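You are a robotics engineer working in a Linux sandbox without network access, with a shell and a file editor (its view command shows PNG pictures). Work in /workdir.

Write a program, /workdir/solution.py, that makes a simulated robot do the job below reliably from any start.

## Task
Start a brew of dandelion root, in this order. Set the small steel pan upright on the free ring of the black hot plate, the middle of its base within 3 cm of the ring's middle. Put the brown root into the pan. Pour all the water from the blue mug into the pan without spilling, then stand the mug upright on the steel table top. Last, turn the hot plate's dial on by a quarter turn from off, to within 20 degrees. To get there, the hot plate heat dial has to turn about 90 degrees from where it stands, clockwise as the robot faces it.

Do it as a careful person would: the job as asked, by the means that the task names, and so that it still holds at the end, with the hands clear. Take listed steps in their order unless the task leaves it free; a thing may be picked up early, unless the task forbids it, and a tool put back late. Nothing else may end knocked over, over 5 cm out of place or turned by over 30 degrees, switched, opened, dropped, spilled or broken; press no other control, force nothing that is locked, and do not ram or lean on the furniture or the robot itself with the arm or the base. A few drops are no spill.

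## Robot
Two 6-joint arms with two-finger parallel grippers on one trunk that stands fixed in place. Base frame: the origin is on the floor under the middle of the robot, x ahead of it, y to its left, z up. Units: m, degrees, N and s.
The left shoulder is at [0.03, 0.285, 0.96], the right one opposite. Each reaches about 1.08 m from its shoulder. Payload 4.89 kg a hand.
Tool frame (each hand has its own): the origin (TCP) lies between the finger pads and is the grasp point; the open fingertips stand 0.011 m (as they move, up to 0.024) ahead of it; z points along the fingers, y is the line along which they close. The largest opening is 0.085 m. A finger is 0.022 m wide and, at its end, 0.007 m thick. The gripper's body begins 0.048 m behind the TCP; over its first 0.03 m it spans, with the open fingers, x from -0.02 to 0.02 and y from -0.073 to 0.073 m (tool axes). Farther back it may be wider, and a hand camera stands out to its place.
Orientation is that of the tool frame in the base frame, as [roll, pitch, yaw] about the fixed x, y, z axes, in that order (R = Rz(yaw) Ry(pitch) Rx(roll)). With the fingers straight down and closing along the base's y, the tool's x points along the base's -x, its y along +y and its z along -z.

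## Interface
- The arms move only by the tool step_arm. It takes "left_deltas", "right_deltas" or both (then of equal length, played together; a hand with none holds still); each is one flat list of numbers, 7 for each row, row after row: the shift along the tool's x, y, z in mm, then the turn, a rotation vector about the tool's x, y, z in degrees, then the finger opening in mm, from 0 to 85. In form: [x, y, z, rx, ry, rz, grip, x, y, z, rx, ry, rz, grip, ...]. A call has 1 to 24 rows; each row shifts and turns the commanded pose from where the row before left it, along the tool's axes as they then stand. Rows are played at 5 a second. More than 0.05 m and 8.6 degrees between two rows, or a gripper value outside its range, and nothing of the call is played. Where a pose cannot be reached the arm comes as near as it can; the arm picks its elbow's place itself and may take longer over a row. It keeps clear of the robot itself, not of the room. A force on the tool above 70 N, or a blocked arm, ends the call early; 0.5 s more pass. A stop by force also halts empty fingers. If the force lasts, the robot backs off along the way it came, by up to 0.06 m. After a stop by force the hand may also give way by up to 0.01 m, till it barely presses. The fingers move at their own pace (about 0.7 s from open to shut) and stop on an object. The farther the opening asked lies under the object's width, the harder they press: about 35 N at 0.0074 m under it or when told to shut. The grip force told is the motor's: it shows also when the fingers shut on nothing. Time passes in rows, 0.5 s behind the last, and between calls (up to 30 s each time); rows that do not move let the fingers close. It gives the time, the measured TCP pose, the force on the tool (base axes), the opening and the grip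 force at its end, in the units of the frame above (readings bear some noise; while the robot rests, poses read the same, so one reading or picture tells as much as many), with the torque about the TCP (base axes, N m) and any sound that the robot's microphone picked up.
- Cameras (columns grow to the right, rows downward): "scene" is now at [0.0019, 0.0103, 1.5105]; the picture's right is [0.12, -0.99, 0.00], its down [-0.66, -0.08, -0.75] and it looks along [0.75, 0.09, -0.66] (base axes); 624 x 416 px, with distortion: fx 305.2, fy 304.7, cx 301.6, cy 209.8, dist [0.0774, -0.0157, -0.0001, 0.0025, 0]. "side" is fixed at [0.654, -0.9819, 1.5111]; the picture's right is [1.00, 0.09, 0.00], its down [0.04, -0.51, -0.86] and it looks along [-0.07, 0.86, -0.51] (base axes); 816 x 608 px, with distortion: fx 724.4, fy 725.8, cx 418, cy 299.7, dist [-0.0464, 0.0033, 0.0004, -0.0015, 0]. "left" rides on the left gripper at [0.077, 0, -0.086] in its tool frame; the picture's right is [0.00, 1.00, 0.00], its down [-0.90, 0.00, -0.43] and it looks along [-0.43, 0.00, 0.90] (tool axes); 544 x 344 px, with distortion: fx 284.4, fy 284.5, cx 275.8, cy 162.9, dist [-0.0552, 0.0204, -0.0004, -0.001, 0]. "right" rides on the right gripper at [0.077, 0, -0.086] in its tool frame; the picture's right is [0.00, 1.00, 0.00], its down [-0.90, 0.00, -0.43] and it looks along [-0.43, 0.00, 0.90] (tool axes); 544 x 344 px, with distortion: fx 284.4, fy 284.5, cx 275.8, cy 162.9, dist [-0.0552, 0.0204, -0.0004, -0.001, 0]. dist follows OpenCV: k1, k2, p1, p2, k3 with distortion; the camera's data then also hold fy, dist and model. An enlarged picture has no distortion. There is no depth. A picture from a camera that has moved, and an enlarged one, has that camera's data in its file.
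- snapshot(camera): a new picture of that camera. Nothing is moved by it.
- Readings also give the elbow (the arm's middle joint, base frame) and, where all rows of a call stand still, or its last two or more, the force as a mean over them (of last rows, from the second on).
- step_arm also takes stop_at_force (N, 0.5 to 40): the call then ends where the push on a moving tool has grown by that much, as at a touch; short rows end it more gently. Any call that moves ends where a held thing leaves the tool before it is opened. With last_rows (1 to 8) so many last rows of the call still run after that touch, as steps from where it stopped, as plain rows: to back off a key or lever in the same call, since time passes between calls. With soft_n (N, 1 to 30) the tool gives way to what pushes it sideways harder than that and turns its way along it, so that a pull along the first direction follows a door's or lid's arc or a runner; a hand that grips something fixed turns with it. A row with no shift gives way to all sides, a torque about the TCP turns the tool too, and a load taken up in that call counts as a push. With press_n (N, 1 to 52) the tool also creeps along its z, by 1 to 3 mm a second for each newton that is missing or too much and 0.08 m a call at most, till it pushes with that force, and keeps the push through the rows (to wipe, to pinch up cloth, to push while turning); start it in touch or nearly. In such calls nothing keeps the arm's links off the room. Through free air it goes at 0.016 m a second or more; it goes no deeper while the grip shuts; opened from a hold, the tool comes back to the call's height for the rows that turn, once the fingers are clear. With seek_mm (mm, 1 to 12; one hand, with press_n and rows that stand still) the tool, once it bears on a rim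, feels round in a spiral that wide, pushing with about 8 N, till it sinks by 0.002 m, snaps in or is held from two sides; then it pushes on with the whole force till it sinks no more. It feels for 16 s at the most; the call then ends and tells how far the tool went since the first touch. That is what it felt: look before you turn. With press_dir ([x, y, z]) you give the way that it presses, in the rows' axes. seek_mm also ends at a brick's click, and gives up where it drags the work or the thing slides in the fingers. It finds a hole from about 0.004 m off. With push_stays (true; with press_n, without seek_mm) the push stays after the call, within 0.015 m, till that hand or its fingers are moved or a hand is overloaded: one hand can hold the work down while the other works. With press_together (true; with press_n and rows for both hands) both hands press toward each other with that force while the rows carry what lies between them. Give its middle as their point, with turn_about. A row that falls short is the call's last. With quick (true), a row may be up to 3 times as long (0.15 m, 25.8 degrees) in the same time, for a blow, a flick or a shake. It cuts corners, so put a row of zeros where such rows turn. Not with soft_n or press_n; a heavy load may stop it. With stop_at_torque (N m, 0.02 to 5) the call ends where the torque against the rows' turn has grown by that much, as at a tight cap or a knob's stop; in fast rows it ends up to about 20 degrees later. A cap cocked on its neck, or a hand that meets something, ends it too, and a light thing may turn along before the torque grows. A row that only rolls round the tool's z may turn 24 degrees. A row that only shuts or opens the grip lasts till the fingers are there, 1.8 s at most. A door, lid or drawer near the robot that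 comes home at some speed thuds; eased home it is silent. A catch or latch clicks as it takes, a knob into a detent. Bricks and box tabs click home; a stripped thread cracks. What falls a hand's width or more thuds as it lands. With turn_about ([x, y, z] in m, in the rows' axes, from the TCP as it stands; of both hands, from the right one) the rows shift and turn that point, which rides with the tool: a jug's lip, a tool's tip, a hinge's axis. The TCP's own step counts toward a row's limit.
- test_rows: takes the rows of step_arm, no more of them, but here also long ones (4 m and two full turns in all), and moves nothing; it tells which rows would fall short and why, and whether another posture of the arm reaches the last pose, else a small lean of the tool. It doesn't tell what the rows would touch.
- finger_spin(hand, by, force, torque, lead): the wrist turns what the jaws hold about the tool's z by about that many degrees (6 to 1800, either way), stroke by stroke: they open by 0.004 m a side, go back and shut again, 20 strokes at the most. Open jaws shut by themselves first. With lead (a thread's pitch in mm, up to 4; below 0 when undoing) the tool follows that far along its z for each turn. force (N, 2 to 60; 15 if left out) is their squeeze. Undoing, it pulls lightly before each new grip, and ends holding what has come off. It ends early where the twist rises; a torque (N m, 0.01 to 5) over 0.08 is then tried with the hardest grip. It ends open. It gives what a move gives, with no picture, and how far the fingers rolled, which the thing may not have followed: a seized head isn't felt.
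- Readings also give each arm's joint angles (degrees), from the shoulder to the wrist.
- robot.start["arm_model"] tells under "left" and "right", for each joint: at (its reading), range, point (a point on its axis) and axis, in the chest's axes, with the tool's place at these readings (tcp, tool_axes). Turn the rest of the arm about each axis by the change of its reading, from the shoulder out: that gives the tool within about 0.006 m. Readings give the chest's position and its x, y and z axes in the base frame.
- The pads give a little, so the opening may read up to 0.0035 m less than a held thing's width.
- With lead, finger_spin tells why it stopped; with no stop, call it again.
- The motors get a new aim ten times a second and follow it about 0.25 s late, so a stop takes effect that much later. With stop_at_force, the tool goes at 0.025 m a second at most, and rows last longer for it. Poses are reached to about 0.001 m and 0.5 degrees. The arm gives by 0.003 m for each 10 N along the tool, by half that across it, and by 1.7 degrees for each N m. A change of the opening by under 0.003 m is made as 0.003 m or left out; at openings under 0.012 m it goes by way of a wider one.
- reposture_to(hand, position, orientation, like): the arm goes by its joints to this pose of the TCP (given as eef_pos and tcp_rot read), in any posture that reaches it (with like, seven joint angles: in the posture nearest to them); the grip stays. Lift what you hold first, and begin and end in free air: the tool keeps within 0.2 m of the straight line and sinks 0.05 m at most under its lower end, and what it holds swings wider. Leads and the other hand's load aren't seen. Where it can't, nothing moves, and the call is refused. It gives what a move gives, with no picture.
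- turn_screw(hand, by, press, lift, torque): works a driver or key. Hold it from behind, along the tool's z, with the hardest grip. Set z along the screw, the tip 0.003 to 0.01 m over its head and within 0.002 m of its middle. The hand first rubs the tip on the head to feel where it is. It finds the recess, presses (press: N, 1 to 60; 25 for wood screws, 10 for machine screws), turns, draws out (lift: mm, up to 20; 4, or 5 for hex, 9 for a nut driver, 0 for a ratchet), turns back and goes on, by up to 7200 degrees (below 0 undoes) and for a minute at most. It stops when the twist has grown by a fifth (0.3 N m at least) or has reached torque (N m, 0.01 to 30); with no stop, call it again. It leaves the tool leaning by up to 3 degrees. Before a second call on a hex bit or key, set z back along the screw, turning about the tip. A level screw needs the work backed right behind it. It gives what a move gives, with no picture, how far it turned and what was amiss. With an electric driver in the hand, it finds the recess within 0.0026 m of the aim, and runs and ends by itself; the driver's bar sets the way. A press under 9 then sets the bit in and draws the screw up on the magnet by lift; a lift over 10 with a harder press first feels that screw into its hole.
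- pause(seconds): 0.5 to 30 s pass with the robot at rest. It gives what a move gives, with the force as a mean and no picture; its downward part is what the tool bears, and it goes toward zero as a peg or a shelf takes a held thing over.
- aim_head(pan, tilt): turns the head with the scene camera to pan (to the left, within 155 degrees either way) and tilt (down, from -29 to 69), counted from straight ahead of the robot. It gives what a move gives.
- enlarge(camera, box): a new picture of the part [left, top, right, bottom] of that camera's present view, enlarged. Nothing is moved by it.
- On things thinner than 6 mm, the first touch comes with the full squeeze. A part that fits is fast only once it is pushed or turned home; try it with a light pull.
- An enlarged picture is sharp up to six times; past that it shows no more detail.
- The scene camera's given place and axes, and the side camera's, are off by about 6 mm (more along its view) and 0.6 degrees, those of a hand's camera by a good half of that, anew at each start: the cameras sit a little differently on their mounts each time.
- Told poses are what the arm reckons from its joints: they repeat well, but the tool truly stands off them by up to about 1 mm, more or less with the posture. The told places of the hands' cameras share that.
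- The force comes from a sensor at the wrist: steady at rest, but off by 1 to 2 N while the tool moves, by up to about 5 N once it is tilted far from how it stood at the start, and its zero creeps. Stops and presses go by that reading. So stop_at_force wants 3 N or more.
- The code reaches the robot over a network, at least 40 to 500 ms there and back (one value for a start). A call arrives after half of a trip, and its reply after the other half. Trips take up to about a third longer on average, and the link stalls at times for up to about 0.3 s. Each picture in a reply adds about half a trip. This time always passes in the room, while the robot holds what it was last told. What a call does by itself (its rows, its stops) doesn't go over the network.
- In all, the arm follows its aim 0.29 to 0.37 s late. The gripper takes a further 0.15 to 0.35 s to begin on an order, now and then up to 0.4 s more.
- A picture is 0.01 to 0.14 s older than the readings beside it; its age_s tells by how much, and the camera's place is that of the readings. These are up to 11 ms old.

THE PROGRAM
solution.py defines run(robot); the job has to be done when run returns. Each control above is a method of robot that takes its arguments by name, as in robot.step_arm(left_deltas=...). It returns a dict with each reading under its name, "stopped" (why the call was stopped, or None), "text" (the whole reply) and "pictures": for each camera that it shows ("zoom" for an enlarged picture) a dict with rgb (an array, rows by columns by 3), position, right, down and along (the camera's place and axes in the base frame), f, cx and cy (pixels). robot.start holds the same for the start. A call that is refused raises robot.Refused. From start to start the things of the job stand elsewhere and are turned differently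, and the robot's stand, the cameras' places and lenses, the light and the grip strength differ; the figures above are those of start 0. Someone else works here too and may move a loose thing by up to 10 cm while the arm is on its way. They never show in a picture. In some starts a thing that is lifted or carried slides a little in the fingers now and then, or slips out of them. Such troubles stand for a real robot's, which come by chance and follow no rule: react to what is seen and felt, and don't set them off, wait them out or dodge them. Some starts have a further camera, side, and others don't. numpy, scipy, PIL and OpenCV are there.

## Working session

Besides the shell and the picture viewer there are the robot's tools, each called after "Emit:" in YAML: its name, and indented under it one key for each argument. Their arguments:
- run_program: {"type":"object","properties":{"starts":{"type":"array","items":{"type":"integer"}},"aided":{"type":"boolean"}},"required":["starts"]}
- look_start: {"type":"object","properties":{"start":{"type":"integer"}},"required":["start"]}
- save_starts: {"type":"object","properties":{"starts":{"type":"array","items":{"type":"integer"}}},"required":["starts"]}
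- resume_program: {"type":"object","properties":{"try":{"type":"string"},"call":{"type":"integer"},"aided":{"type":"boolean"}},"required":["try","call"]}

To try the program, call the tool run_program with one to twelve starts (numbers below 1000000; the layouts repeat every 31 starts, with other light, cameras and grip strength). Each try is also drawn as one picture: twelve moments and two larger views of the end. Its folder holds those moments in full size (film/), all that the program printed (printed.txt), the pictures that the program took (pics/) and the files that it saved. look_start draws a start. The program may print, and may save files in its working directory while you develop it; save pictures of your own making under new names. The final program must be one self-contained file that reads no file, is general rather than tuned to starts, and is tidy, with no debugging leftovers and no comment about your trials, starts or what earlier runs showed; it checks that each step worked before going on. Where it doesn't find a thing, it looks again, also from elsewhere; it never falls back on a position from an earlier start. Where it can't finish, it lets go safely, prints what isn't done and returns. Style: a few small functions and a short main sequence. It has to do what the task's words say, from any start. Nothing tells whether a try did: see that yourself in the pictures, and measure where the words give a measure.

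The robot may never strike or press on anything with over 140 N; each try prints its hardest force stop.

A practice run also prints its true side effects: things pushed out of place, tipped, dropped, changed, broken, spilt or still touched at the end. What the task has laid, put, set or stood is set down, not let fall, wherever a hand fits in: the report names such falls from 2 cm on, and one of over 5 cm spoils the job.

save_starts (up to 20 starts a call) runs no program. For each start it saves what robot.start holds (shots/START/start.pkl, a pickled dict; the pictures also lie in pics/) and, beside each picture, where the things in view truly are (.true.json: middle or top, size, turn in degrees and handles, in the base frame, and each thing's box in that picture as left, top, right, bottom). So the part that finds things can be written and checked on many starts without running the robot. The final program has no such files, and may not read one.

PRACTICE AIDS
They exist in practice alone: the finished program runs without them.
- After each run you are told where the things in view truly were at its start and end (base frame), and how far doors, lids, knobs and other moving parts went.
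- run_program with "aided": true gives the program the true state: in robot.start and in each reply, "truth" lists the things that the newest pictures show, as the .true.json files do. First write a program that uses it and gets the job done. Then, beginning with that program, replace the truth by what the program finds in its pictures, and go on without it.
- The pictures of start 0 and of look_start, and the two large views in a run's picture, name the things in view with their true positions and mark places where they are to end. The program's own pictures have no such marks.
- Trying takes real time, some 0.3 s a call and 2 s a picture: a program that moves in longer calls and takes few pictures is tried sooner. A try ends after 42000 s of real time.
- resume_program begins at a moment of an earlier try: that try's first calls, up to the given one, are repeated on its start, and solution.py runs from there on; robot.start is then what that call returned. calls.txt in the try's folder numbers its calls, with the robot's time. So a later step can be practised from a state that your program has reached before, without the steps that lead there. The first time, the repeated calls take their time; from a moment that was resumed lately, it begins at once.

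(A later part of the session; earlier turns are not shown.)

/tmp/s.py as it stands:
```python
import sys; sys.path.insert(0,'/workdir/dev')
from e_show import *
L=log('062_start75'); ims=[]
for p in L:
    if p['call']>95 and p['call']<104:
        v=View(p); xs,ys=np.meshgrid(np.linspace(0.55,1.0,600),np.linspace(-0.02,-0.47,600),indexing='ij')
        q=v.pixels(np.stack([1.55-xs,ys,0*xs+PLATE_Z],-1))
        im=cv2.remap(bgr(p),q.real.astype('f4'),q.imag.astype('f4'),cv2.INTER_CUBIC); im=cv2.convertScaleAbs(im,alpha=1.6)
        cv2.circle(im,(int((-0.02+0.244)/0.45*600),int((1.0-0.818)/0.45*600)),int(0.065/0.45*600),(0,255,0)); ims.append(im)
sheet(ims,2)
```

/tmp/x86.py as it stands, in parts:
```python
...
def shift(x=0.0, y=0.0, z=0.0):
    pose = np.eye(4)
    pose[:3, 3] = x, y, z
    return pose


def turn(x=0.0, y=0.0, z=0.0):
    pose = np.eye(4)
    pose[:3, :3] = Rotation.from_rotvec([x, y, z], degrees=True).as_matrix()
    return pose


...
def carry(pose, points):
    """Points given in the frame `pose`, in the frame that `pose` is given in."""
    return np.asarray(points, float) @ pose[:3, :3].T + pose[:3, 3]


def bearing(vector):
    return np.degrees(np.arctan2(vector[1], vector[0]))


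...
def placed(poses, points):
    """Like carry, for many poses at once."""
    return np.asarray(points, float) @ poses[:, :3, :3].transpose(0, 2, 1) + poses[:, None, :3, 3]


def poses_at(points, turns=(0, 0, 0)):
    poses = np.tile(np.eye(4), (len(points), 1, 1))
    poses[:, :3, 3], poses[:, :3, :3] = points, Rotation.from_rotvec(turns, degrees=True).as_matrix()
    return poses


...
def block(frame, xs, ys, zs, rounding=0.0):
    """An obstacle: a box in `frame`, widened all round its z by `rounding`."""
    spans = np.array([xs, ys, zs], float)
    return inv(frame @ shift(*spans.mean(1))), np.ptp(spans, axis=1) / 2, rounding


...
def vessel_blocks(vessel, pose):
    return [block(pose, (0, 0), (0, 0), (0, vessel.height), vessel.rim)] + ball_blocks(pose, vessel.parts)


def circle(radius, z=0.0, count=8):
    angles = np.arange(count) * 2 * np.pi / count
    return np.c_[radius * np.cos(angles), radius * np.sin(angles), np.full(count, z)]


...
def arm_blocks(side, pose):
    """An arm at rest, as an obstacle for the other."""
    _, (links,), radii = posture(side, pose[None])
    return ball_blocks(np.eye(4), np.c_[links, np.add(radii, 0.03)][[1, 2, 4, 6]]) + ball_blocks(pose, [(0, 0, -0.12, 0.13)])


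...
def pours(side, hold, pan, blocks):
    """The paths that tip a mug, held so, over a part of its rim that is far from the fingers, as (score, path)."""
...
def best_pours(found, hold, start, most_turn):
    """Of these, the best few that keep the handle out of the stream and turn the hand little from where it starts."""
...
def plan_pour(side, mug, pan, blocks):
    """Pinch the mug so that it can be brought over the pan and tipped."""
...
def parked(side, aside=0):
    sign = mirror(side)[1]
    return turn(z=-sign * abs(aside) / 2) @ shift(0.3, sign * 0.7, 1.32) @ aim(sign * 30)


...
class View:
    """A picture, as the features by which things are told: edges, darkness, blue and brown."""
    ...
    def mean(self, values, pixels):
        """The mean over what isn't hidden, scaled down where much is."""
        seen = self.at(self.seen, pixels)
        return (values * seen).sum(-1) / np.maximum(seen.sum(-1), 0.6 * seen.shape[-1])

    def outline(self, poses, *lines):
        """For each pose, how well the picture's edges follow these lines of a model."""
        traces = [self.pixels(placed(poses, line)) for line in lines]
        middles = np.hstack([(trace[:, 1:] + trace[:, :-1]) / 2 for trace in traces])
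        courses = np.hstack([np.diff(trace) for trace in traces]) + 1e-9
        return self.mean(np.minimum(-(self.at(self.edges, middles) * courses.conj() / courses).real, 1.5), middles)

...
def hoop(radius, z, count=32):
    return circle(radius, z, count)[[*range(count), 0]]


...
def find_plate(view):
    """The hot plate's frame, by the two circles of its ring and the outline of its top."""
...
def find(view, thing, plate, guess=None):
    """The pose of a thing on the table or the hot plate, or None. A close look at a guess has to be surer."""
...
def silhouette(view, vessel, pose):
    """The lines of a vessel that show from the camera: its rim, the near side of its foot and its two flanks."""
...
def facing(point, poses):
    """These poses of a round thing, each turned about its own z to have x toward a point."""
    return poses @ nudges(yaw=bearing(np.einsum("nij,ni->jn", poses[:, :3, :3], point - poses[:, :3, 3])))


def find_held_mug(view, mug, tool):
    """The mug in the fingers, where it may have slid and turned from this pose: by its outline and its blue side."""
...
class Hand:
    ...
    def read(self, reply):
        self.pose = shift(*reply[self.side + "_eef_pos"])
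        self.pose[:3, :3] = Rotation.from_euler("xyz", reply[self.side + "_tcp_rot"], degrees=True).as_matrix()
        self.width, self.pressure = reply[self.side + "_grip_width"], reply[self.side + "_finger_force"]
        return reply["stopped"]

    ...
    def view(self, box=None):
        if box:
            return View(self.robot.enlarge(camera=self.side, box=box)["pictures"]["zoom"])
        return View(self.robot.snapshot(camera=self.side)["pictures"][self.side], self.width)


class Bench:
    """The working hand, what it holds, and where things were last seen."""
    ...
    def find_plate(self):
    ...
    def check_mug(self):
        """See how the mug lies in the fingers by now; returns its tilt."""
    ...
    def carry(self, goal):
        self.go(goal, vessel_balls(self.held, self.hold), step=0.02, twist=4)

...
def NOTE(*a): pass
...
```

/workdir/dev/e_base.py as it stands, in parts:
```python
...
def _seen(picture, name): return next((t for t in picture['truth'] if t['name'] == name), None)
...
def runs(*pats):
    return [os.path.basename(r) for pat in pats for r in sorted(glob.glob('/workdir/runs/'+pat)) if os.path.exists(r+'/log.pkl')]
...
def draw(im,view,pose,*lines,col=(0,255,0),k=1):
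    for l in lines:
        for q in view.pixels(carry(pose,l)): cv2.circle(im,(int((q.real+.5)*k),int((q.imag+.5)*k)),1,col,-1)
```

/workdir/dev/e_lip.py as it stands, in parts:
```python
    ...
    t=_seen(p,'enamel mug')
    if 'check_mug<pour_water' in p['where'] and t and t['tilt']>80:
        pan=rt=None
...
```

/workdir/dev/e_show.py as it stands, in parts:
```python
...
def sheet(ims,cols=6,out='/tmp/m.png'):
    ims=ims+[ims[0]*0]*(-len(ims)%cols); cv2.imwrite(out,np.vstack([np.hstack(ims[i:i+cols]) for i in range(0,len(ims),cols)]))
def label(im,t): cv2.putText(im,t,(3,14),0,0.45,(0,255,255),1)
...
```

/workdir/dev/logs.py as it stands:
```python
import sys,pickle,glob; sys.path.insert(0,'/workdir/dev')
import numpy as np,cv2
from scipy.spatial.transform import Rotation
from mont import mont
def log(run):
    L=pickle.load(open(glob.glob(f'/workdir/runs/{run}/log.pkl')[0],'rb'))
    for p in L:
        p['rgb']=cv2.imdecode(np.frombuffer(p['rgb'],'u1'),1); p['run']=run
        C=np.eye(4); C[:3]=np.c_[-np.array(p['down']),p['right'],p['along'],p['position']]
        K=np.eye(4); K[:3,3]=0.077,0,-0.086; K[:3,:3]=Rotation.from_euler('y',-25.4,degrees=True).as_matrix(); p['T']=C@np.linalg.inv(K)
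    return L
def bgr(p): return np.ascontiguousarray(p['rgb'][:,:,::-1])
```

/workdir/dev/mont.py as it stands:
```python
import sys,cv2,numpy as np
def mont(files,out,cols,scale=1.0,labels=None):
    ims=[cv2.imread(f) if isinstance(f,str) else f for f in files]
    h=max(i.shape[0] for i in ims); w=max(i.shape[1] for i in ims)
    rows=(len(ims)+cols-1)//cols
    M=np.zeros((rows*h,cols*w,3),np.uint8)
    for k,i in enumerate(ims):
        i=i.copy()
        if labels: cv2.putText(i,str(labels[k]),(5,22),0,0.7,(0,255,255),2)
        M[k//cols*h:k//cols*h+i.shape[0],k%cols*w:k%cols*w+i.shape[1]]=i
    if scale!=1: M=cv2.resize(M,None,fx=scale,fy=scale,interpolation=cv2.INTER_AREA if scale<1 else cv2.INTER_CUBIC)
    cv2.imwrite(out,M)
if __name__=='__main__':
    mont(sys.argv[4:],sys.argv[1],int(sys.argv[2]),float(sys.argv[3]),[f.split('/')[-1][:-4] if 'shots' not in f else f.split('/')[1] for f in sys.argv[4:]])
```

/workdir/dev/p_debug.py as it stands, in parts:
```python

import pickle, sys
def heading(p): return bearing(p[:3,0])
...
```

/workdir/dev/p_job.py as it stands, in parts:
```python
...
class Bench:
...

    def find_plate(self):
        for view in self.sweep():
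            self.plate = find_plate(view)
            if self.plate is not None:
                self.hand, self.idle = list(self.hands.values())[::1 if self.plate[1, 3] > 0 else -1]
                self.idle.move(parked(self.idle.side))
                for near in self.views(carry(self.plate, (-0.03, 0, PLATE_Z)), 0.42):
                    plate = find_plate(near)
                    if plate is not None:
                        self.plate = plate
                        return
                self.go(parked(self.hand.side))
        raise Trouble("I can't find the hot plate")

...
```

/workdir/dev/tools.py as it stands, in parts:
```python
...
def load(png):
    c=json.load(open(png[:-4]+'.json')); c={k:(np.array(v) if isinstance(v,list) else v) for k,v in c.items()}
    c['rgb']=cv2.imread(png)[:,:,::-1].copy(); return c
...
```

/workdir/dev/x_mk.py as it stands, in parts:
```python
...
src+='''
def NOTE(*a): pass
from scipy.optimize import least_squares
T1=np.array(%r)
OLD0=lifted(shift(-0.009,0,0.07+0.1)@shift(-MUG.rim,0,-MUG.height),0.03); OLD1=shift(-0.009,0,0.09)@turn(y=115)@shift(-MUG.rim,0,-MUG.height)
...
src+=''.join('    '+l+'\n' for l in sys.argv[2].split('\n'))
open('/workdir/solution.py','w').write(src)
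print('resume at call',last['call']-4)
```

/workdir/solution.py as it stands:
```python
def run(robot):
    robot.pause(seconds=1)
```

```bash
cd /workdir && cat > dev/x_exact.py <<'E'
# usage: python dev/x_exact.py RUN 'body' : the run's own code and state, from the look at the held mug before the pour
import sys; sys.path.insert(0,'/workdir/dev')
from logs import log
import numpy as np
run=sys.argv[1]; src=open(f'/workdir/runs/{run}/solution.py').read().split('import pickle, sys')[0]+'\ndef NOTE(*a): pass\n'
G={}; exec(src,G); globals().update({k:v for k,v in G.items() if k not in('run','__builtins__')})
L=log(run); last=lambda w:[p for p in L if w in p['where'] and 'guesses' not in p['where']][-1]
V=lambda p:View({k:(v if k!='rgb' else v) for k,v in p.items()},p['width'])
plate=find_plate(V(last('find_plate')))
pan=find(V(last('locate<_loc<set_pan<pour')),PAN,plate); mug=find(V(last('locate<_loc<take_mug')),MUG,plate)
p=[p for p in L if 'check_mug<pour_water' in p['where']][-2]; side=p['cam']; other='left' if side=='right' else 'right'
blocks=[block(np.eye(4),*s) for s in TRUNK]+[block(plate,*s) for s in FURNITURE]+vessel_blocks(PAN,pan)+arm_blocks(other,parked(other))
plan=plan_pour(side,mug,pan,blocks); print(plan.score,gap(plan.path[0],p['T']))
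src+='''
def run(robot):
    import pickle
    bench=Bench(robot); hand=bench.hand=bench.hands[%r]; bench.idle=bench.hands[%r]; hand.grip=0
    bench.plate=np.array(%r); bench.places['pan']=np.array(%r); bench.hold=np.array(%r); bench.held=MUG
    p=[p for p in pickle.load(open('/workdir/runs/%s/log.pkl','rb')) if p['call']==%d][0]; p['rgb']=cv2.imdecode(np.frombuffer(p['rgb'],'u1'),1)
    hand.view=lambda:View(p,hand.width)
    bench.check_mug(); hold=bench.hold
    found = best_pours(pours(hand.side, hold, bench.places["pan"], bench.blocks(but=MUG)), hold, hand.pose, 200)
    path = found[0][1]; print(found[0][0], gap(hand.pose, path[0]), repr([path[0].tolist(), hold.tolist()]))
'''%(side,other,plate.tolist(),pan.tolist(),plan.hold.tolist(),run,p['call'])
src+=''.join('    '+l+'\n' for l in sys.argv[2].split('\n'))
open('/workdir/solution.py','w').write(src); print('resume at',p['call'])
E
python dev/x_exact.py 068_start86 'bench.carry(path[0])
hand.move(*path[1:-STROKE], step=0.015, twist=3)
hand.move(*path[-STROKE:]); robot.pause(seconds=2.5)'
```

```text
0.6874223044932665 (np.float64(0.0015059730687268405), np.float64(0.16945445377352794))
resume at 69
```

Emit:
resume_program:
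  try: "068_start86"
  call: 69

```text
start 86: the program ran to its end; ended at 150 s after 4 calls; force stops 0; side effects: mug tipped; mug is still touched; picture: runs/071_start86/film.png
truly, at the start (base frame, m): milk pan middle [0.805, -0.015, 0.949], turned 180.0 degrees; hot plate top [0.815, -0.25, 0.965], turned -90.0 degrees; dandelion root middle [0.565, -0.042, 0.908], turned 105.0 degrees; enamel mug middle [0.624, 0.184, 0.94], turned 2.0 degrees; cooking table top top [0.824, 0.1, 0.9], turned -90.0 degrees; hot plate heat dial middle [0.619, -0.33, 0.937], turned to 210.0 degrees (shut 210.0, open 0.0); mini oven temperature dial middle [0.683, 0.219, 1.092], turned to -0.0 degrees (shut 0.0, open 270.0); mini oven timer dial middle [0.683, 0.219, 0.994], turned to -0.0 degrees (shut 0.0, open 270.0)
truly, at the end (base frame, m): milk pan middle [0.77, -0.31, 1.014], turned -121.0 degrees; hot plate top [0.815, -0.25, 0.965], turned -90.0 degrees; dandelion root middle [0.815, -0.251, 1.004], turned 121.0 degrees; pan top [0.812, -0.248, 0.97], turned -121.0 degrees; enamel mug middle [0.835, -0.252, 1.103], turned 38.0 degrees; cooking table top top [0.824, 0.1, 0.9], turned -90.0 degrees; hot plate heat dial middle [0.619, -0.33, 0.937], turned to 210.0 degrees (shut 210.0, open 0.0); hot plate middle [0.795, -0.25, 0.932], turned -90.0 degrees; hot plate plug middle [1.138, -0.17, 1.12], turned -90.0 degrees; hot plate cord middle [1.081, -0.186, 0.952]; mini oven plug middle [1.138, 0.06, 1.12], turned -90.0 degrees
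truly, parts that move: hot plate heat dial turns from 210 (shut) to 0 (open) degrees: 210 at the start, 210 to 210 on the way, 210 at the end; mini oven temperature dial turns from 0 (shut) to 270 (open) degrees: -0 at the start, -0 to -0 on the way, -0 at the end; mini oven timer dial turns from 0 (shut) to 270 (open) degrees: -0 at the start, -0 to -0 on the way, -0 at the end; mini oven door turns from 0 (shut) to 88 (open) degrees: -0 at the start, -0 to -0 on the way, -0 at the end; kettle lid turns from 0 (shut) to 82 (open) degrees: -0 at the start, -0 to -0 on the way, -0 at the end
0.7182701200830501 (np.float64(0.027091370055157944), np.float64(10.064759099454973)) [[[-0.3922968499104019, -0.8946802636091686, 0.2136595597173308, 0.8780223291146152], [-0.5628373186887856, 0.4171962585210885, 0.7135554880786942, -0.31174975021991586], [-0.7275419810853486, 0.15966999650602215, -0.667224218665789, 1.1611993250748374], [0.0, 0.0, 0.0, 1.0]], [[-0.6757687275029124, 0.0010615202679114084, 0.7371129493529575, -0.011188329942893892], [0.11840309407908545, 0.9871698766628201, 0.10712768980059054, -0.04103512264710063], [-0.7275419810853487, 0.15966999650602218, -0.6672242186657891, 0.0761993250748374], [0.0, 0.0, 0.0, 1.0]]]
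```

```bash
cd /workdir && cat > dev/e_h3.py <<'E'
from e_show import *
from e_base import _seen
D=[]
for r in runs(*sys.argv[1:]):
  L=log(r)
  for p in L:
    t=_seen(p,'enamel mug')
    if 'check_mug' in p['where'] and t:
        best=None
        for wall in (1,-1):
          for lean in (28,38,48) if 'pour' in p['where'] or 'stand_mug' in p['where'] else (10,22,33,42,50):
            spot=shift(0.00008*lean,wall*MUG.wall,0.058+0.00022*lean)@turn(x=-wall*HANG)@aim(0,lean)@shift(z=-0.005); E=p['T']@inv(spot)
            s=-np.linalg.norm(carry(E,(0,0,.04))-t['centre'])-0.001*abs(np.degrees(np.arccos(min(E[2,2],1)))-t['tilt'])
            if best is None or s>best[0]: best=s,E,lean,wall
        D.append((r,{k:v for k,v in p.items() if k!='truth'},t,best[1:]))
pickle.dump(D,open('/tmp/held.pkl','wb')); print(len(D))
E
python dev/e_h3.py '062*' '068*'; cat > dev/e_h4.py <<'E'
from e_show import *
D=pickle.load(open('/tmp/held.pkl','rb'))
S=[]
def NOTE(*a): S.append(a[1])
def errs(P,t):
    # truth: middle of the box (0.016 toward the handle), handle point, tilt
    c,h=np.array(t['centre']),np.array(t['handles'][0]); x=(h-c)/np.linalg.norm(h-c)
    e=carry(P,(0,0,.04))-(c-0.016*x)
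    return np.linalg.norm(e)*1000,np.degrees(np.arccos(min(1,P[2,2])))-t['tilt']
rows=[]
for r,p,t,(E,lean,wall) in D:
    if t['tilt']>50 or 'pour' not in p['where']: continue
    v=View(p,p['width']); P=E; out=[]
    for k in range(3):
        P=find_held_mug(v,P,p['T']); out.append('%.2f %4.1f %5.1f'%(S[-1],*errs(P,t)))
    print(r[4:],lean,t['tilt'],'| %4.1f %5.1f |'%errs(E,t),' | '.join(out))
E
python dev/e_h4.py
```

```text
74Traceback (most recent call last):
  File "/workdir/dev/e_h4.py", line 15, in <module>
    P=find_held_mug(v,P,p['T']); out.append('%.2f %4.1f %5.1f'%(S[-1],*errs(P,t)))
                                                                ~^^^^
IndexError: list index out of range
```

```bash
cd /workdir && sed -i 's/^def NOTE(\*a): S.append(a\[1\])/import e_base; e_base.NOTE=lambda *a: S.append(a[1])/' dev/e_h4.py && python dev/e_h4.py
```

```text
start66 48 5 |  8.1  -4.7 | 1.32  2.7  -4.2 | 1.31  2.8  -4.3 | 1.31  2.7  -4.4
start67 38 13 |  6.9  -2.8 | 1.20 14.1 -11.8 | 1.18 14.3 -11.7 | 1.18 14.3 -11.8
start68 48 4 |  8.1  -3.5 | 1.29  4.3  -2.3 | 1.29  4.2  -2.3 | 1.29  4.2  -2.3
start69 38 3 |  7.8   7.1 | 1.42  8.5  -0.2 | 1.41  8.5  -0.2 | 1.41  8.3  -0.2
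start69 38 4 |  8.6   5.9 | 1.46  9.1  -0.5 | 1.45  9.2  -0.3 | 1.45  9.1  -0.3
start70 48 2 |  6.7  -1.6 | 1.15 11.0   0.2 | 1.16 10.9   0.2 | 1.15 10.8   0.4
start71 38 3 |  7.5   6.8 | 1.37  8.0  -1.0 | 1.37  8.2  -1.2 | 1.37  8.5  -1.0
start72 38 3 |  8.4   7.0 | 1.36  3.8  -2.9 | 1.34  3.8  -2.9 | 1.34  3.8  -2.8
start73 48 3 | 10.2  -2.4 | 1.34  8.8  -1.1 | 1.34  8.7  -1.1 | 1.34  8.7  -1.1
start74 38 4 |  9.3   6.1 | 1.37  7.0  -1.5 | 1.37  7.1  -1.3 | 1.37  7.0  -1.5
start75 48 5 | 10.0  -5.0 | 1.24 10.1  -1.3 | 1.33 15.8   0.6 | 1.34 15.9   0.6
start76 38 2 |  5.2  -1.5 | 1.44 11.4   5.1 | 1.43 10.5   2.8 | 1.43 10.5   2.9
start77 38 5 |  7.7   5.0 | 1.40 16.1  -0.7 | 1.41 16.1  -0.7 | 1.41 16.1  -0.7
start78 38 3 |  6.0   1.4 | 1.46  5.1   1.1 | 1.47  5.0   0.9 | 1.47  5.0   0.9
start78 38 4 |  9.7   6.1 | 1.38  6.3  -1.6 | 1.38  6.3  -1.5 | 1.37  6.3  -1.6
start79 38 6 |  8.5   4.1 | 1.30  3.0  -4.3 | 1.29  3.0  -4.1 | 1.29  3.0  -4.2
start80 48 3 | 11.0   6.7 | 1.26  3.1   4.1 | 1.26  3.1   3.7 | 1.26  3.1   3.7
start81 48 5 |  8.3  -5.0 | 1.34 11.7  -2.8 | 1.33 12.0  -2.8 | 1.34 11.9  -2.8
start82 48 3 |  8.4   6.9 | 1.05  7.9   2.4 | 1.05  7.8   2.4 | 1.05  8.0   2.4
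start83 48 4 |  6.8  -3.6 | 1.35  4.7  -1.4 | 1.31  6.2  -2.6 | 1.31  6.3  -2.7
start84 48 4 |  6.6  -3.6 | 1.21  7.6   0.2 | 1.21  7.5   0.0 | 1.21  7.6   0.2
start85 48 3 |  8.6  -3.0 | 1.32  3.8  -1.4 | 1.32  3.8  -1.3 | 1.32  3.8  -1.3
start86 38 9 |  7.1   1.3 | 1.24  4.5  -6.2 | 1.23  4.9  -6.5 | 1.23  4.9  -6.5
start87 48 2 |  7.5  -2.0 | 1.34  4.5   0.2 | 1.35  4.5   0.3 | 1.35  4.5   0.3
start88 38 6 |  9.0   4.0 | 1.29  4.2  -3.1 | 1.28  4.2  -3.0 | 1.28  4.2  -3.0
start89 38 3 |  5.3   7.3 | 1.40  4.8  -0.5 | 1.40  5.1  -0.8 | 1.45  8.9   0.5
```

```bash
cd /workdir && cat > dev/e_h5.py <<'E'
from e_show import *
D=pickle.load(open('/tmp/held.pkl','rb')); ims=[]
for r,p,t,(E,lean,wall) in D:
    if r[9:] not in sys.argv[1:] or 'pour' not in p['where']: continue
    v=View(p,p['width']); P=find_held_mug(v,E,p['T']); im=cv2.resize(bgr(p),None,fx=1.5,fy=1.5,interpolation=cv2.INTER_CUBIC)
    Q=facing(v.eye,P[None])[0]; draw(im,v,Q,*silhouette(v,MUG,facing(v.eye,E[None])[0]),k=1.5)
    label(im,'%s true %d est %.0f'%(r,t['tilt'],np.degrees(np.arccos(P[2,2])))); ims.append(im[:,300:])
sheet(ims,3)
E
python dev/e_h5.py 67 86 77
```

```text
(no output)
```

View /tmp/m.png

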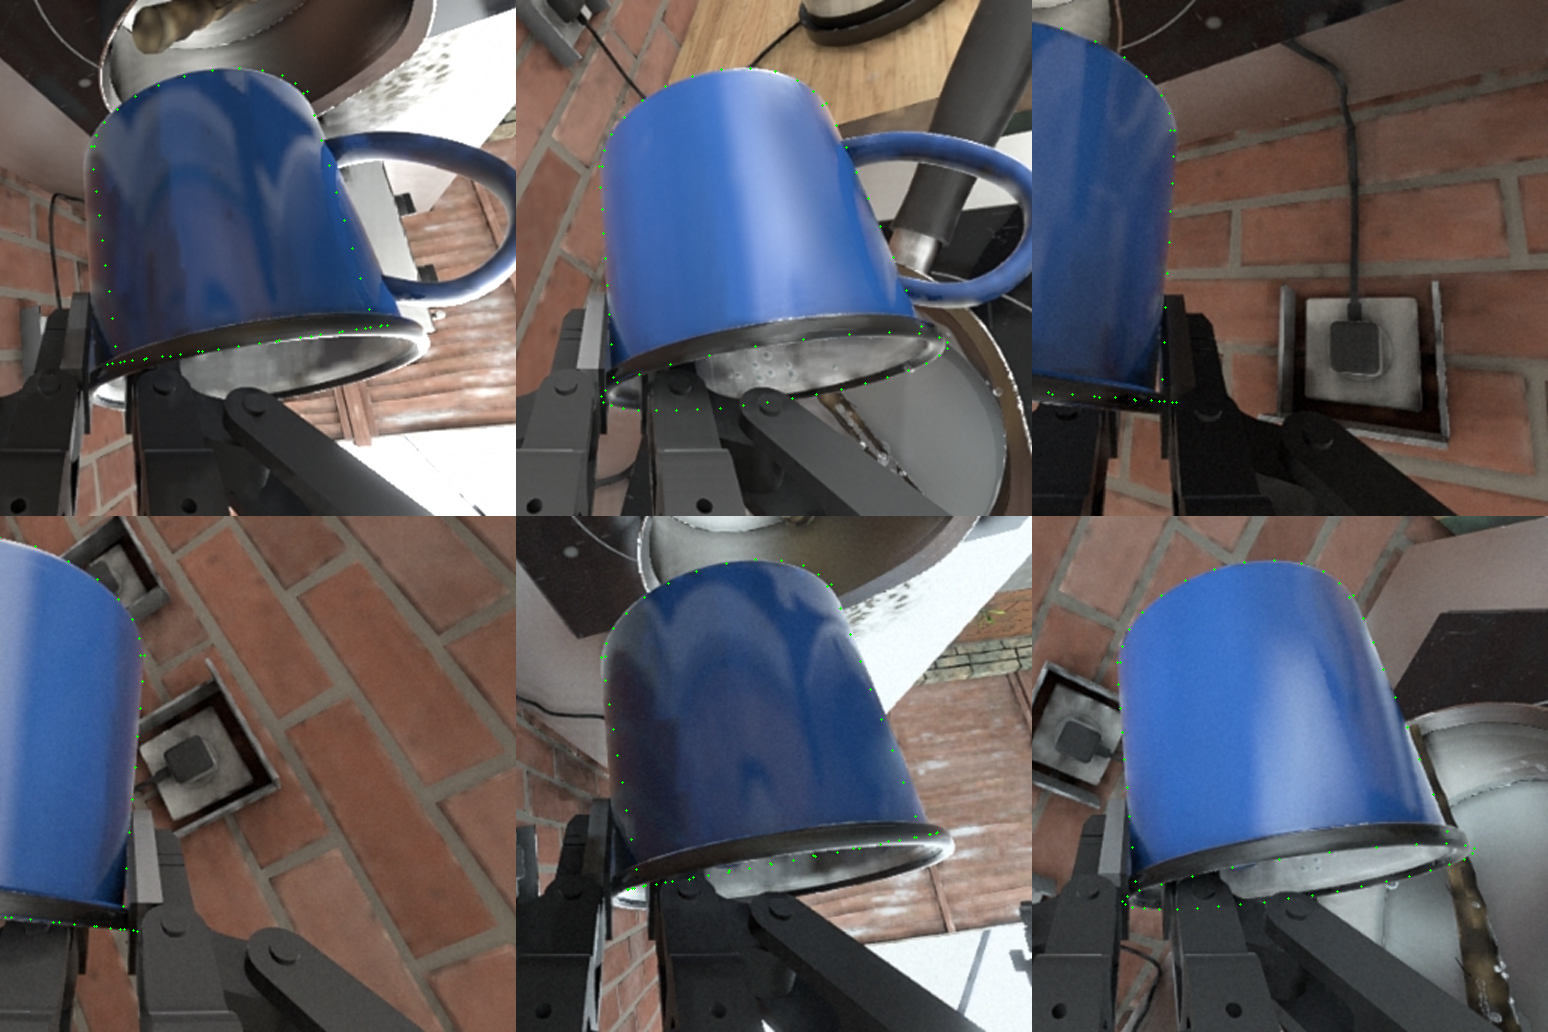

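```bash
cd /workdir && cat > dev/e_h6.py <<'E'
from e_show import *
from scipy.optimize import least_squares
D=pickle.load(open('/tmp/held.pkl','rb'))
L=log('068_start86'); t=[t for t in L[3]['truth'] if t['name']=='enamel mug']+[t for p in L for t in p['truth'] if t['name']=='enamel mug']; t=t[0]
HP=carry(inv(shift(*t['centre'])@turn(z=t['yaw'])),t['handles'][0]); print(HP)
out=[]
for r,p,t,(E,lean,wall) in D:
    c,h=np.array(t['centre']),np.array(t['handles'][0]); grip=carry(p['T'],(0,0,0.01)); sols=[]
    def pose(w): return shift(*c)@turn(*w)@shift(-0.016,0,-0.04)
    def res(w):
        P=pose(w); g=carry(inv(P),grip)
        return np.r_[(carry(P,HP+(0.016,0,.04))-h)*1000,np.degrees(np.arccos(np.clip(P[2,2],-1,1)))-t['tilt'],(np.hypot(*g[:2])-0.039)*300, 0.02*np.degrees(np.arccos(min(1,P[:3,2]@E[:3,2])))]
    for yaw in range(0,360,90):
      for a in (-10,10):
        s=least_squares(res,Rotation.from_matrix((E@turn(z=yaw)@turn(x=a))[:3,:3]).as_rotvec(degrees=True)); sols.append((s.cost,s.x))
    cost,w=min(sols,key=first); P=pose(w)
    # nominal: the lean that fits best
    best=None
    for lean in (28,38,48) if 'pour' in p['where'] or 'stand_mug' in p['where'] else (10,22,33,42,50):
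        spot=shift(0.00008*lean,wall*MUG.wall,0.058+0.00022*lean)@turn(x=-wall*HANG)@aim(0,lean)@shift(z=-0.005); N=p['T']@inv(spot)
        if r[9:] in('76','78') and lean==38 or best is None or (lean>=48 and r[9:] not in ('76',)): best=N,lean
    N=best[0]; N=N@turn(z=bearing((inv(N)@P)[:3,0]))
    G=p['T']@shift(z=0.01); d=inv(G)@P@inv(N)@G
    g=carry(inv(P),grip); tang=carry(inv(G),carry(P,(0,0,g[2])))
    print(r[4:],p['call'],best[1],'%.1f'%cost,t['tilt'],(d[:3,3]*1000).round(),Rotation.from_matrix(d[:3,:3]).as_rotvec(degrees=True).round(),'depth %.0f'%(80-g[2]*1000),'tang',(tang*1000).round(),p['width']) if t['tilt']<50 and 'pour' in p['where'] else 0
    out.append((r,p,t,N,P))
pickle.dump(out,open('/tmp/held2.pkl','wb'))
E
python dev/e_h6.py
```

```text
[5.70350761e-02 9.51034200e-06 1.10000000e-02]
start66 65 48 0.0 5 [-6.  0.  6.] [ 3.  3. -3.] depth 16 tang [ 5. 38.  5.] 0.0103
start67 70 48 0.5 13 [-2. -2.  3.] [ -3. -12.  -0.] depth 13 tang [ 6. 36. -0.] 0.0097
start68 72 48 0.1 4 [-5. -1.  5.] [ 3.  2. -2.] depth 15 tang [ 5. 37.  4.] 0.0108
start69 63 48 0.0 3 [-2. -0.  2.] [-2. -1.  2.] depth 15 tang [  8. -38.   1.] 0.0106
start69 83 48 0.1 4 [-1.  1.  2.] [-2. -3.  2.] depth 14 tang [  8. -37.   0.] 0.0109
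start70 66 48 0.0 2 [-4. -0.  4.] [ 1.  0. -1.] depth 15 tang [ 5. 38.  2.] 0.0104
start71 63 48 0.0 3 [-0. -1.  4.] [-1. -3.  1.] depth 12 tang [ 6. 38. -1.] 0.0104
start72 63 48 0.0 3 [-1.  0.  3.] [ 2. -1. -2.] depth 14 tang [ 8. 39.  1.] 0.0105
start73 63 48 0.3 3 [-5. -2.  7.] [ 2.  2. -2.] depth 13 tang [ 4. 36.  5.] 0.0103
start74 64 48 0.0 4 [-0. -1.  4.] [ 1. -3. -2.] depth 12 tang [ 8. 38.  0.] 0.0104
start75 85 48 0.2 5 [-5. -1.  7.] [ 3.  3. -3.] depth 14 tang [ 4. 37.  6.] 0.0104
start76 67 38 0.3 2 [-1.  2.  4.] [ 1.  2. -1.] depth 15 tang [  4. -36.   1.] 0.0104
start77 66 48 0.1 5 [-1.  1.  5.] [ 1. -5. -0.] depth 12 tang [  6. -38.   0.] 0.01
start78 61 48 0.5 3 [-4.  3.  5.] [ 1. -3. -0.] depth 14 tang [  4. -36.   1.] 0.0101
start78 78 48 0.2 4 [ 0. -1.  4.] [ 1. -3. -2.] depth 12 tang [ 8. 38.  0.] 0.0105
start79 66 48 0.0 6 [ 1. -1.  3.] [-1. -6. -0.] depth 12 tang [ 7. 37. -1.] 0.01
start80 64 48 0.1 3 [-6.  1.  1.] [ -1. -13.  -1.] depth 18 tang [ 5. 39.  2.] 0.0099
start81 82 48 0.5 5 [-6.  0.  3.] [-4. -1.  4.] depth 17 tang [  7. -37.   4.] 0.0108
start82 65 48 0.2 3 [-7.  1. -2.] [  2. -11.  -3.] depth 21 tang [ 7. 38.  2.] 0.0096
start83 65 48 0.0 4 [-4. -1.  3.] [-3. -1.  3.] depth 16 tang [  7. -39.   3.] 0.0112
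start84 65 48 0.2 4 [-5. -1.  5.] [ 2.  3. -2.] depth 15 tang [ 5. 37.  3.] 0.0112
start85 64 48 0.2 3 [-4. -2.  5.] [ 2.  1. -2.] depth 14 tang [ 5. 37.  3.] 0.0109
start86 69 48 0.0 9 [-2.  0.  3.] [-0. -9. -1.] depth 14 tang [ 7. 38.  1.] 0.0096
start87 63 48 0.7 2 [-3.  3.  5.] [-1.  2.  1.] depth 14 tang [  5. -36.   2.] 0.0104
start88 74 48 0.1 6 [-8.  1.  9.] [ 3.  4. -3.] depth 15 tang [ 3. 39.  8.] 0.0099
start89 66 48 0.0 3 [-3.  0. -1.] [ 1. -2. -2.] depth 18 tang [ 8. 38. -0.] 0.01
```

```bash
cd /workdir && cat > dev/e_h7.py <<'E'
from e_show import *
from multiprocessing import Pool
D=pickle.load(open('/tmp/held2.pkl','rb'))
def fit(view, mug, tool, wc=1, wo=0.5, wp=0, cap=0.2, rimz=0.078, rimr=0.0425, bead=False, outs=(0.002,0.006,0.015), wr=0):
    rim, foot, *flanks = silhouette(view, MUG, facing(view.eye, mug[None])[0]); rim=hoop(rimr,rimz)
    blue, grip = np.clip(view.blue - np.median(view.blue[view.seen == 0]), 0, cap) / cap, tool @ shift(z=0.01)
    lines=[rim,foot,*flanks]+([foot*(1,1,0)*1.0+(0,0,0.0745)] if bead else [])
    def blueness(poses, out):
        border = [foot - (0, 0, out), foot + (0, 0, 0.07 + out), np.concatenate(flanks) * (1 + np.array([out, out, 0]) / MUG.wall)]
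        pixels = view.pixels(placed(poses, np.concatenate(border)))
        return view.mean(view.at(blue, pixels), pixels)
    def likeness(poses):
        poses = facing(view.eye, poses)
        contrast = np.mean([blueness(poses, -out) - blueness(poses, out) for out in outs], 0)
        g=inv(poses)@grip; off=g[:,0,3]*g[:,1,1]-g[:,1,3]*g[:,0,1]; rad=np.hypot(g[:,0,3],g[:,1,3])-0.038
        return wc*contrast + wo * view.outline(poses, *lines) - wp*(off/0.01)**2 - wr*(rad/0.004)**2
    random, middle, spread = np.random.default_rng(0), np.zeros(6), np.diag(np.square([0.008, 0.001, 0.012, 8, 14, 6]))
    for _ in range(14):
        slides = random.multivariate_normal(middle, spread, 1200)
        poses = grip @ poses_at(slides[:, :3], slides[:, 3:]) @ inv(grip) @ mug
        scores = likeness(poses)
        best = slides[np.argsort(scores)[-60:]]
        middle, spread = best.mean(0), 1.4 * np.cov(best.T)
    return scores.max(),poses[scores.argmax()]
def one(a):
    i,kw=a; r,p,t,N,P=D[i]; s,Q=(0,N) if kw is None else fit(View(p,p['width']),N,p['T'],**kw)
    return s,np.linalg.norm(carry(Q,(0,0,.08))-carry(P,(0,0,.08)))*1000,np.linalg.norm(Q[:3,3]-P[:3,3])*1000,np.degrees(np.arccos(min(1,Q[:3,2]@P[:3,2])))
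if __name__=='__main__':
  I=[i for i,d in enumerate(D) if 'move_vessel' not in d[1]['where']]
  with Pool(2) as pool:
    for kw in eval(sys.argv[1]):
        R=np.array(pool.map(one,[(i,kw) for i in I]))
        print(kw,'score min %.2f med %.2f'%(R[:,0].min(),np.median(R[:,0])),' | '.join('%s %.1f %.1f %.1f'%(n,*np.percentile(R[:,k],(50,90,100))) for k,n in((1,'top'),(2,'foot'),(3,'ang'))),flush=True)
E
OMP_NUM_THREADS=1 python dev/e_h7.py '[None,{},dict(wp=0.2),dict(wp=0.2,wo=1),dict(wp=0.2,wo=1,wr=0.2),dict(wp=0.3,wo=1,wr=0.3,bead=True),dict(wp=0.3,wo=1,wr=0.3,cap=0.1),dict(wp=0.3,wo=1,wr=0.3,wc=0.5),dict(wp=0.6,wo=1,wr=0.6,outs=(0.004,0.015))]'
```

```text
None score min 0.00 med 0.00 top 4.5 9.3 13.4 | foot 8.2 17.9 24.2 | ang 4.3 11.2 15.0
{} score min 1.05 med 1.40 top 6.6 12.2 24.2 | foot 6.6 13.0 17.9 | ang 3.1 7.3 13.9
{'wp': 0.2} score min 0.96 med 1.32 top 4.5 7.7 12.3 | foot 6.8 11.8 16.6 | ang 4.8 9.9 13.9
{'wp': 0.2, 'wo': 1} score min 1.40 med 1.84 top 4.7 8.5 12.7 | foot 6.7 12.0 16.4 | ang 4.3 8.6 14.1
{'wp': 0.2, 'wo': 1, 'wr': 0.2} score min 1.30 med 1.79 top 4.8 9.2 12.8 | foot 6.6 13.1 16.6 | ang 4.7 8.2 13.2
{'wp': 0.3, 'wo': 1, 'wr': 0.3, 'bead': True} score min 1.19 med 1.70 top 4.3 7.3 12.4 | foot 6.7 12.9 16.3 | ang 4.9 9.8 13.2
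{'wp': 0.3, 'wo': 1, 'wr': 0.3, 'cap': 0.1} score min 1.25 med 1.76 top 4.5 8.4 12.8 | foot 7.1 13.1 16.6 | ang 5.5 10.3 13.3
{'wp': 0.3, 'wo': 1, 'wr': 0.3, 'wc': 0.5} score min 0.91 med 1.33 top 4.9 8.9 12.7 | foot 6.4 12.0 16.6 | ang 4.5 10.4 13.2
{'wp': 0.6, 'wo': 1, 'wr': 0.6, 'outs': (0.004, 0.015)} score min 1.17 med 1.75 top 5.1 8.4 10.8 | foot 7.1 12.5 16.6 | ang 5.8 10.9 13.6
```

```bash
cd /workdir && cat > dev/e_h8.py <<'E'
from e_h7 import *
ims=[]; R=[]
for i,(r,p,t,N,P) in enumerate(D):
    if 'move_vessel' in p['where']: continue
    R.append((one((i,dict(wp=0.2,wo=1))),i))
R.sort(key=lambda a:-a[0][3])
for e,i in R[:4]+R[30:32]:
    r,p,t,N,P=D[i]; v=View(p,p['width']); s,Q=fit(v,N,p['T'],wp=0.2,wo=1); im=cv2.resize(bgr(p),None,fx=1.5,fy=1.5,interpolation=cv2.INTER_CUBIC)
    for X,col in ((Q,(0,255,0)),(P,(0,0,255))):
        X=facing(v.eye,X[None])[0]; draw(im,v,X,*silhouette(v,MUG,X),k=1.5,col=col)
    im=im[:,300:].copy() if v.pixels(P[:3,3]).real>272 else im[:,:516].copy()
    label(im,'%s %d true %d err %.0f %.0f %.0f'%(r,p['call'],t['tilt'],*e[1:])); ims.append(im)
sheet(ims,3)
E
python dev/e_h8.py
```

```text
(no output)
```

View /tmp/m.png

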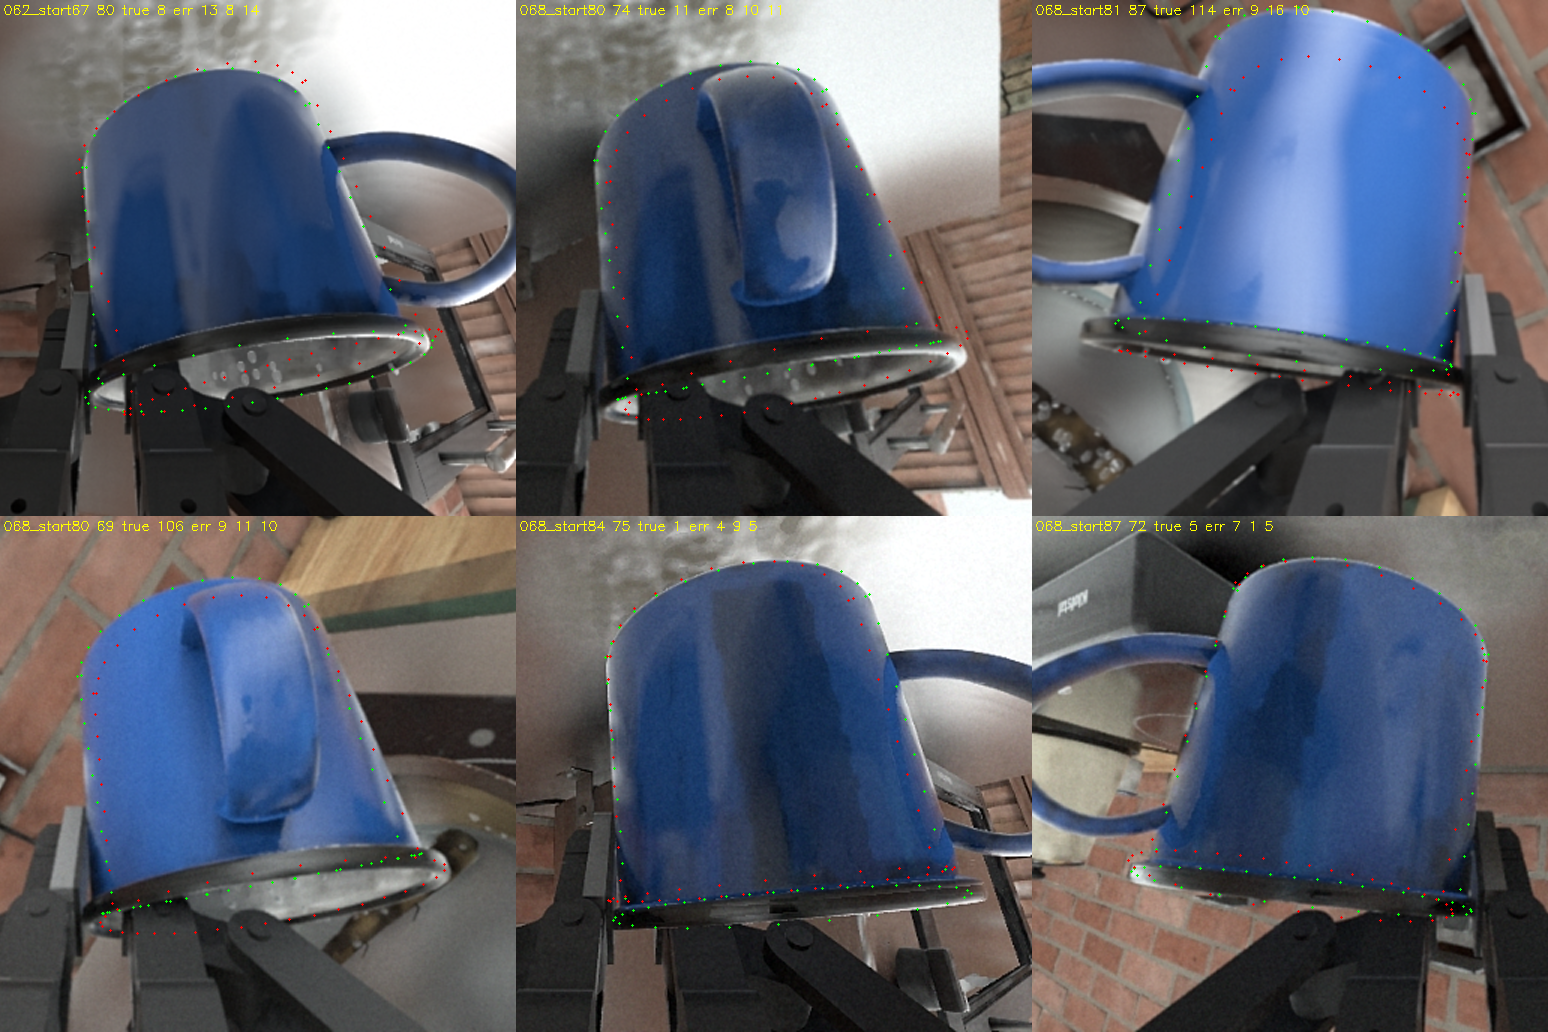

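```bash
cd /workdir && python - <<'E'
p='dev/e_h7.py'; s=open(p).read()
s=s.replace("wr=0):","wr=0, near=None, wall=1.0):")
s=s.replace("    def blueness","""    flanks=[f*(wall,wall,1) for f in flanks]; lines=[rim,foot,*flanks]
    if near:
        arc=circle(1,0,36)[np.r_[-near[0]:near[0]+1]]
        lines=[foot,*flanks]+[arc*r+(0,0,z) for r,z in near[1:]]
    def blueness""")
open(p,'w').write(s)
E
OMP_NUM_THREADS=1 python dev/e_h7.py '[dict(wp=0.2,wo=1,wall=1.03),dict(wp=0.2,wo=1,wall=1.06),dict(wp=0.2,wo=1,near=(9,(0.043,0.076)),wall=1.03),dict(wp=0.2,wo=1,near=(9,(0.043,0.076),(0.042,0.08)),wall=1.03),dict(wp=0.2,wo=1,near=(12,(0.043,0.078)),wall=1.03),dict(wp=0.1,wo=1,near=(7,(0.042,0.075),(0.041,0.08)),wall=1.03),dict(wp=0.2,wo=1,rimz=0.08,rimr=0.041,wall=1.03)]'
```

```text
{'wp': 0.2, 'wo': 1, 'wall': 1.03} score min 1.33 med 1.84 top 5.3 9.4 11.9 | foot 6.5 11.2 16.6 | ang 4.4 9.8 12.6
{'wp': 0.2, 'wo': 1, 'wall': 1.06} score min 1.21 med 1.74 top 6.6 10.3 17.4 | foot 6.9 11.0 16.0 | ang 5.1 9.6 12.7
{'wp': 0.2, 'wo': 1, 'near': (9, (0.043, 0.076)), 'wall': 1.03} score min 1.41 med 1.85 top 5.4 9.1 12.7 | foot 6.4 11.4 14.6 | ang 4.6 9.3 13.1
{'wp': 0.2, 'wo': 1, 'near': (9, (0.043, 0.076), (0.042, 0.08)), 'wall': 1.03} score min 1.34 med 1.81 top 5.2 8.2 13.1 | foot 6.2 11.5 14.0 | ang 3.8 8.6 12.0
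{'wp': 0.2, 'wo': 1, 'near': (12, (0.043, 0.078)), 'wall': 1.03} score min 1.38 med 1.84 top 5.6 9.7 12.2 | foot 6.1 11.0 15.0 | ang 4.8 8.4 12.2
{'wp': 0.1, 'wo': 1, 'near': (7, (0.042, 0.075), (0.041, 0.08)), 'wall': 1.03} score min 1.44 med 1.84 top 5.6 9.7 13.4 | foot 6.5 11.7 14.4 | ang 4.2 7.5 14.1
{'wp': 0.2, 'wo': 1, 'rimz': 0.08, 'rimr': 0.041, 'wall': 1.03} score min 1.41 med 1.83 top 5.3 9.4 11.7 | foot 6.7 11.2 16.2 | ang 5.0 9.0 13.4
```

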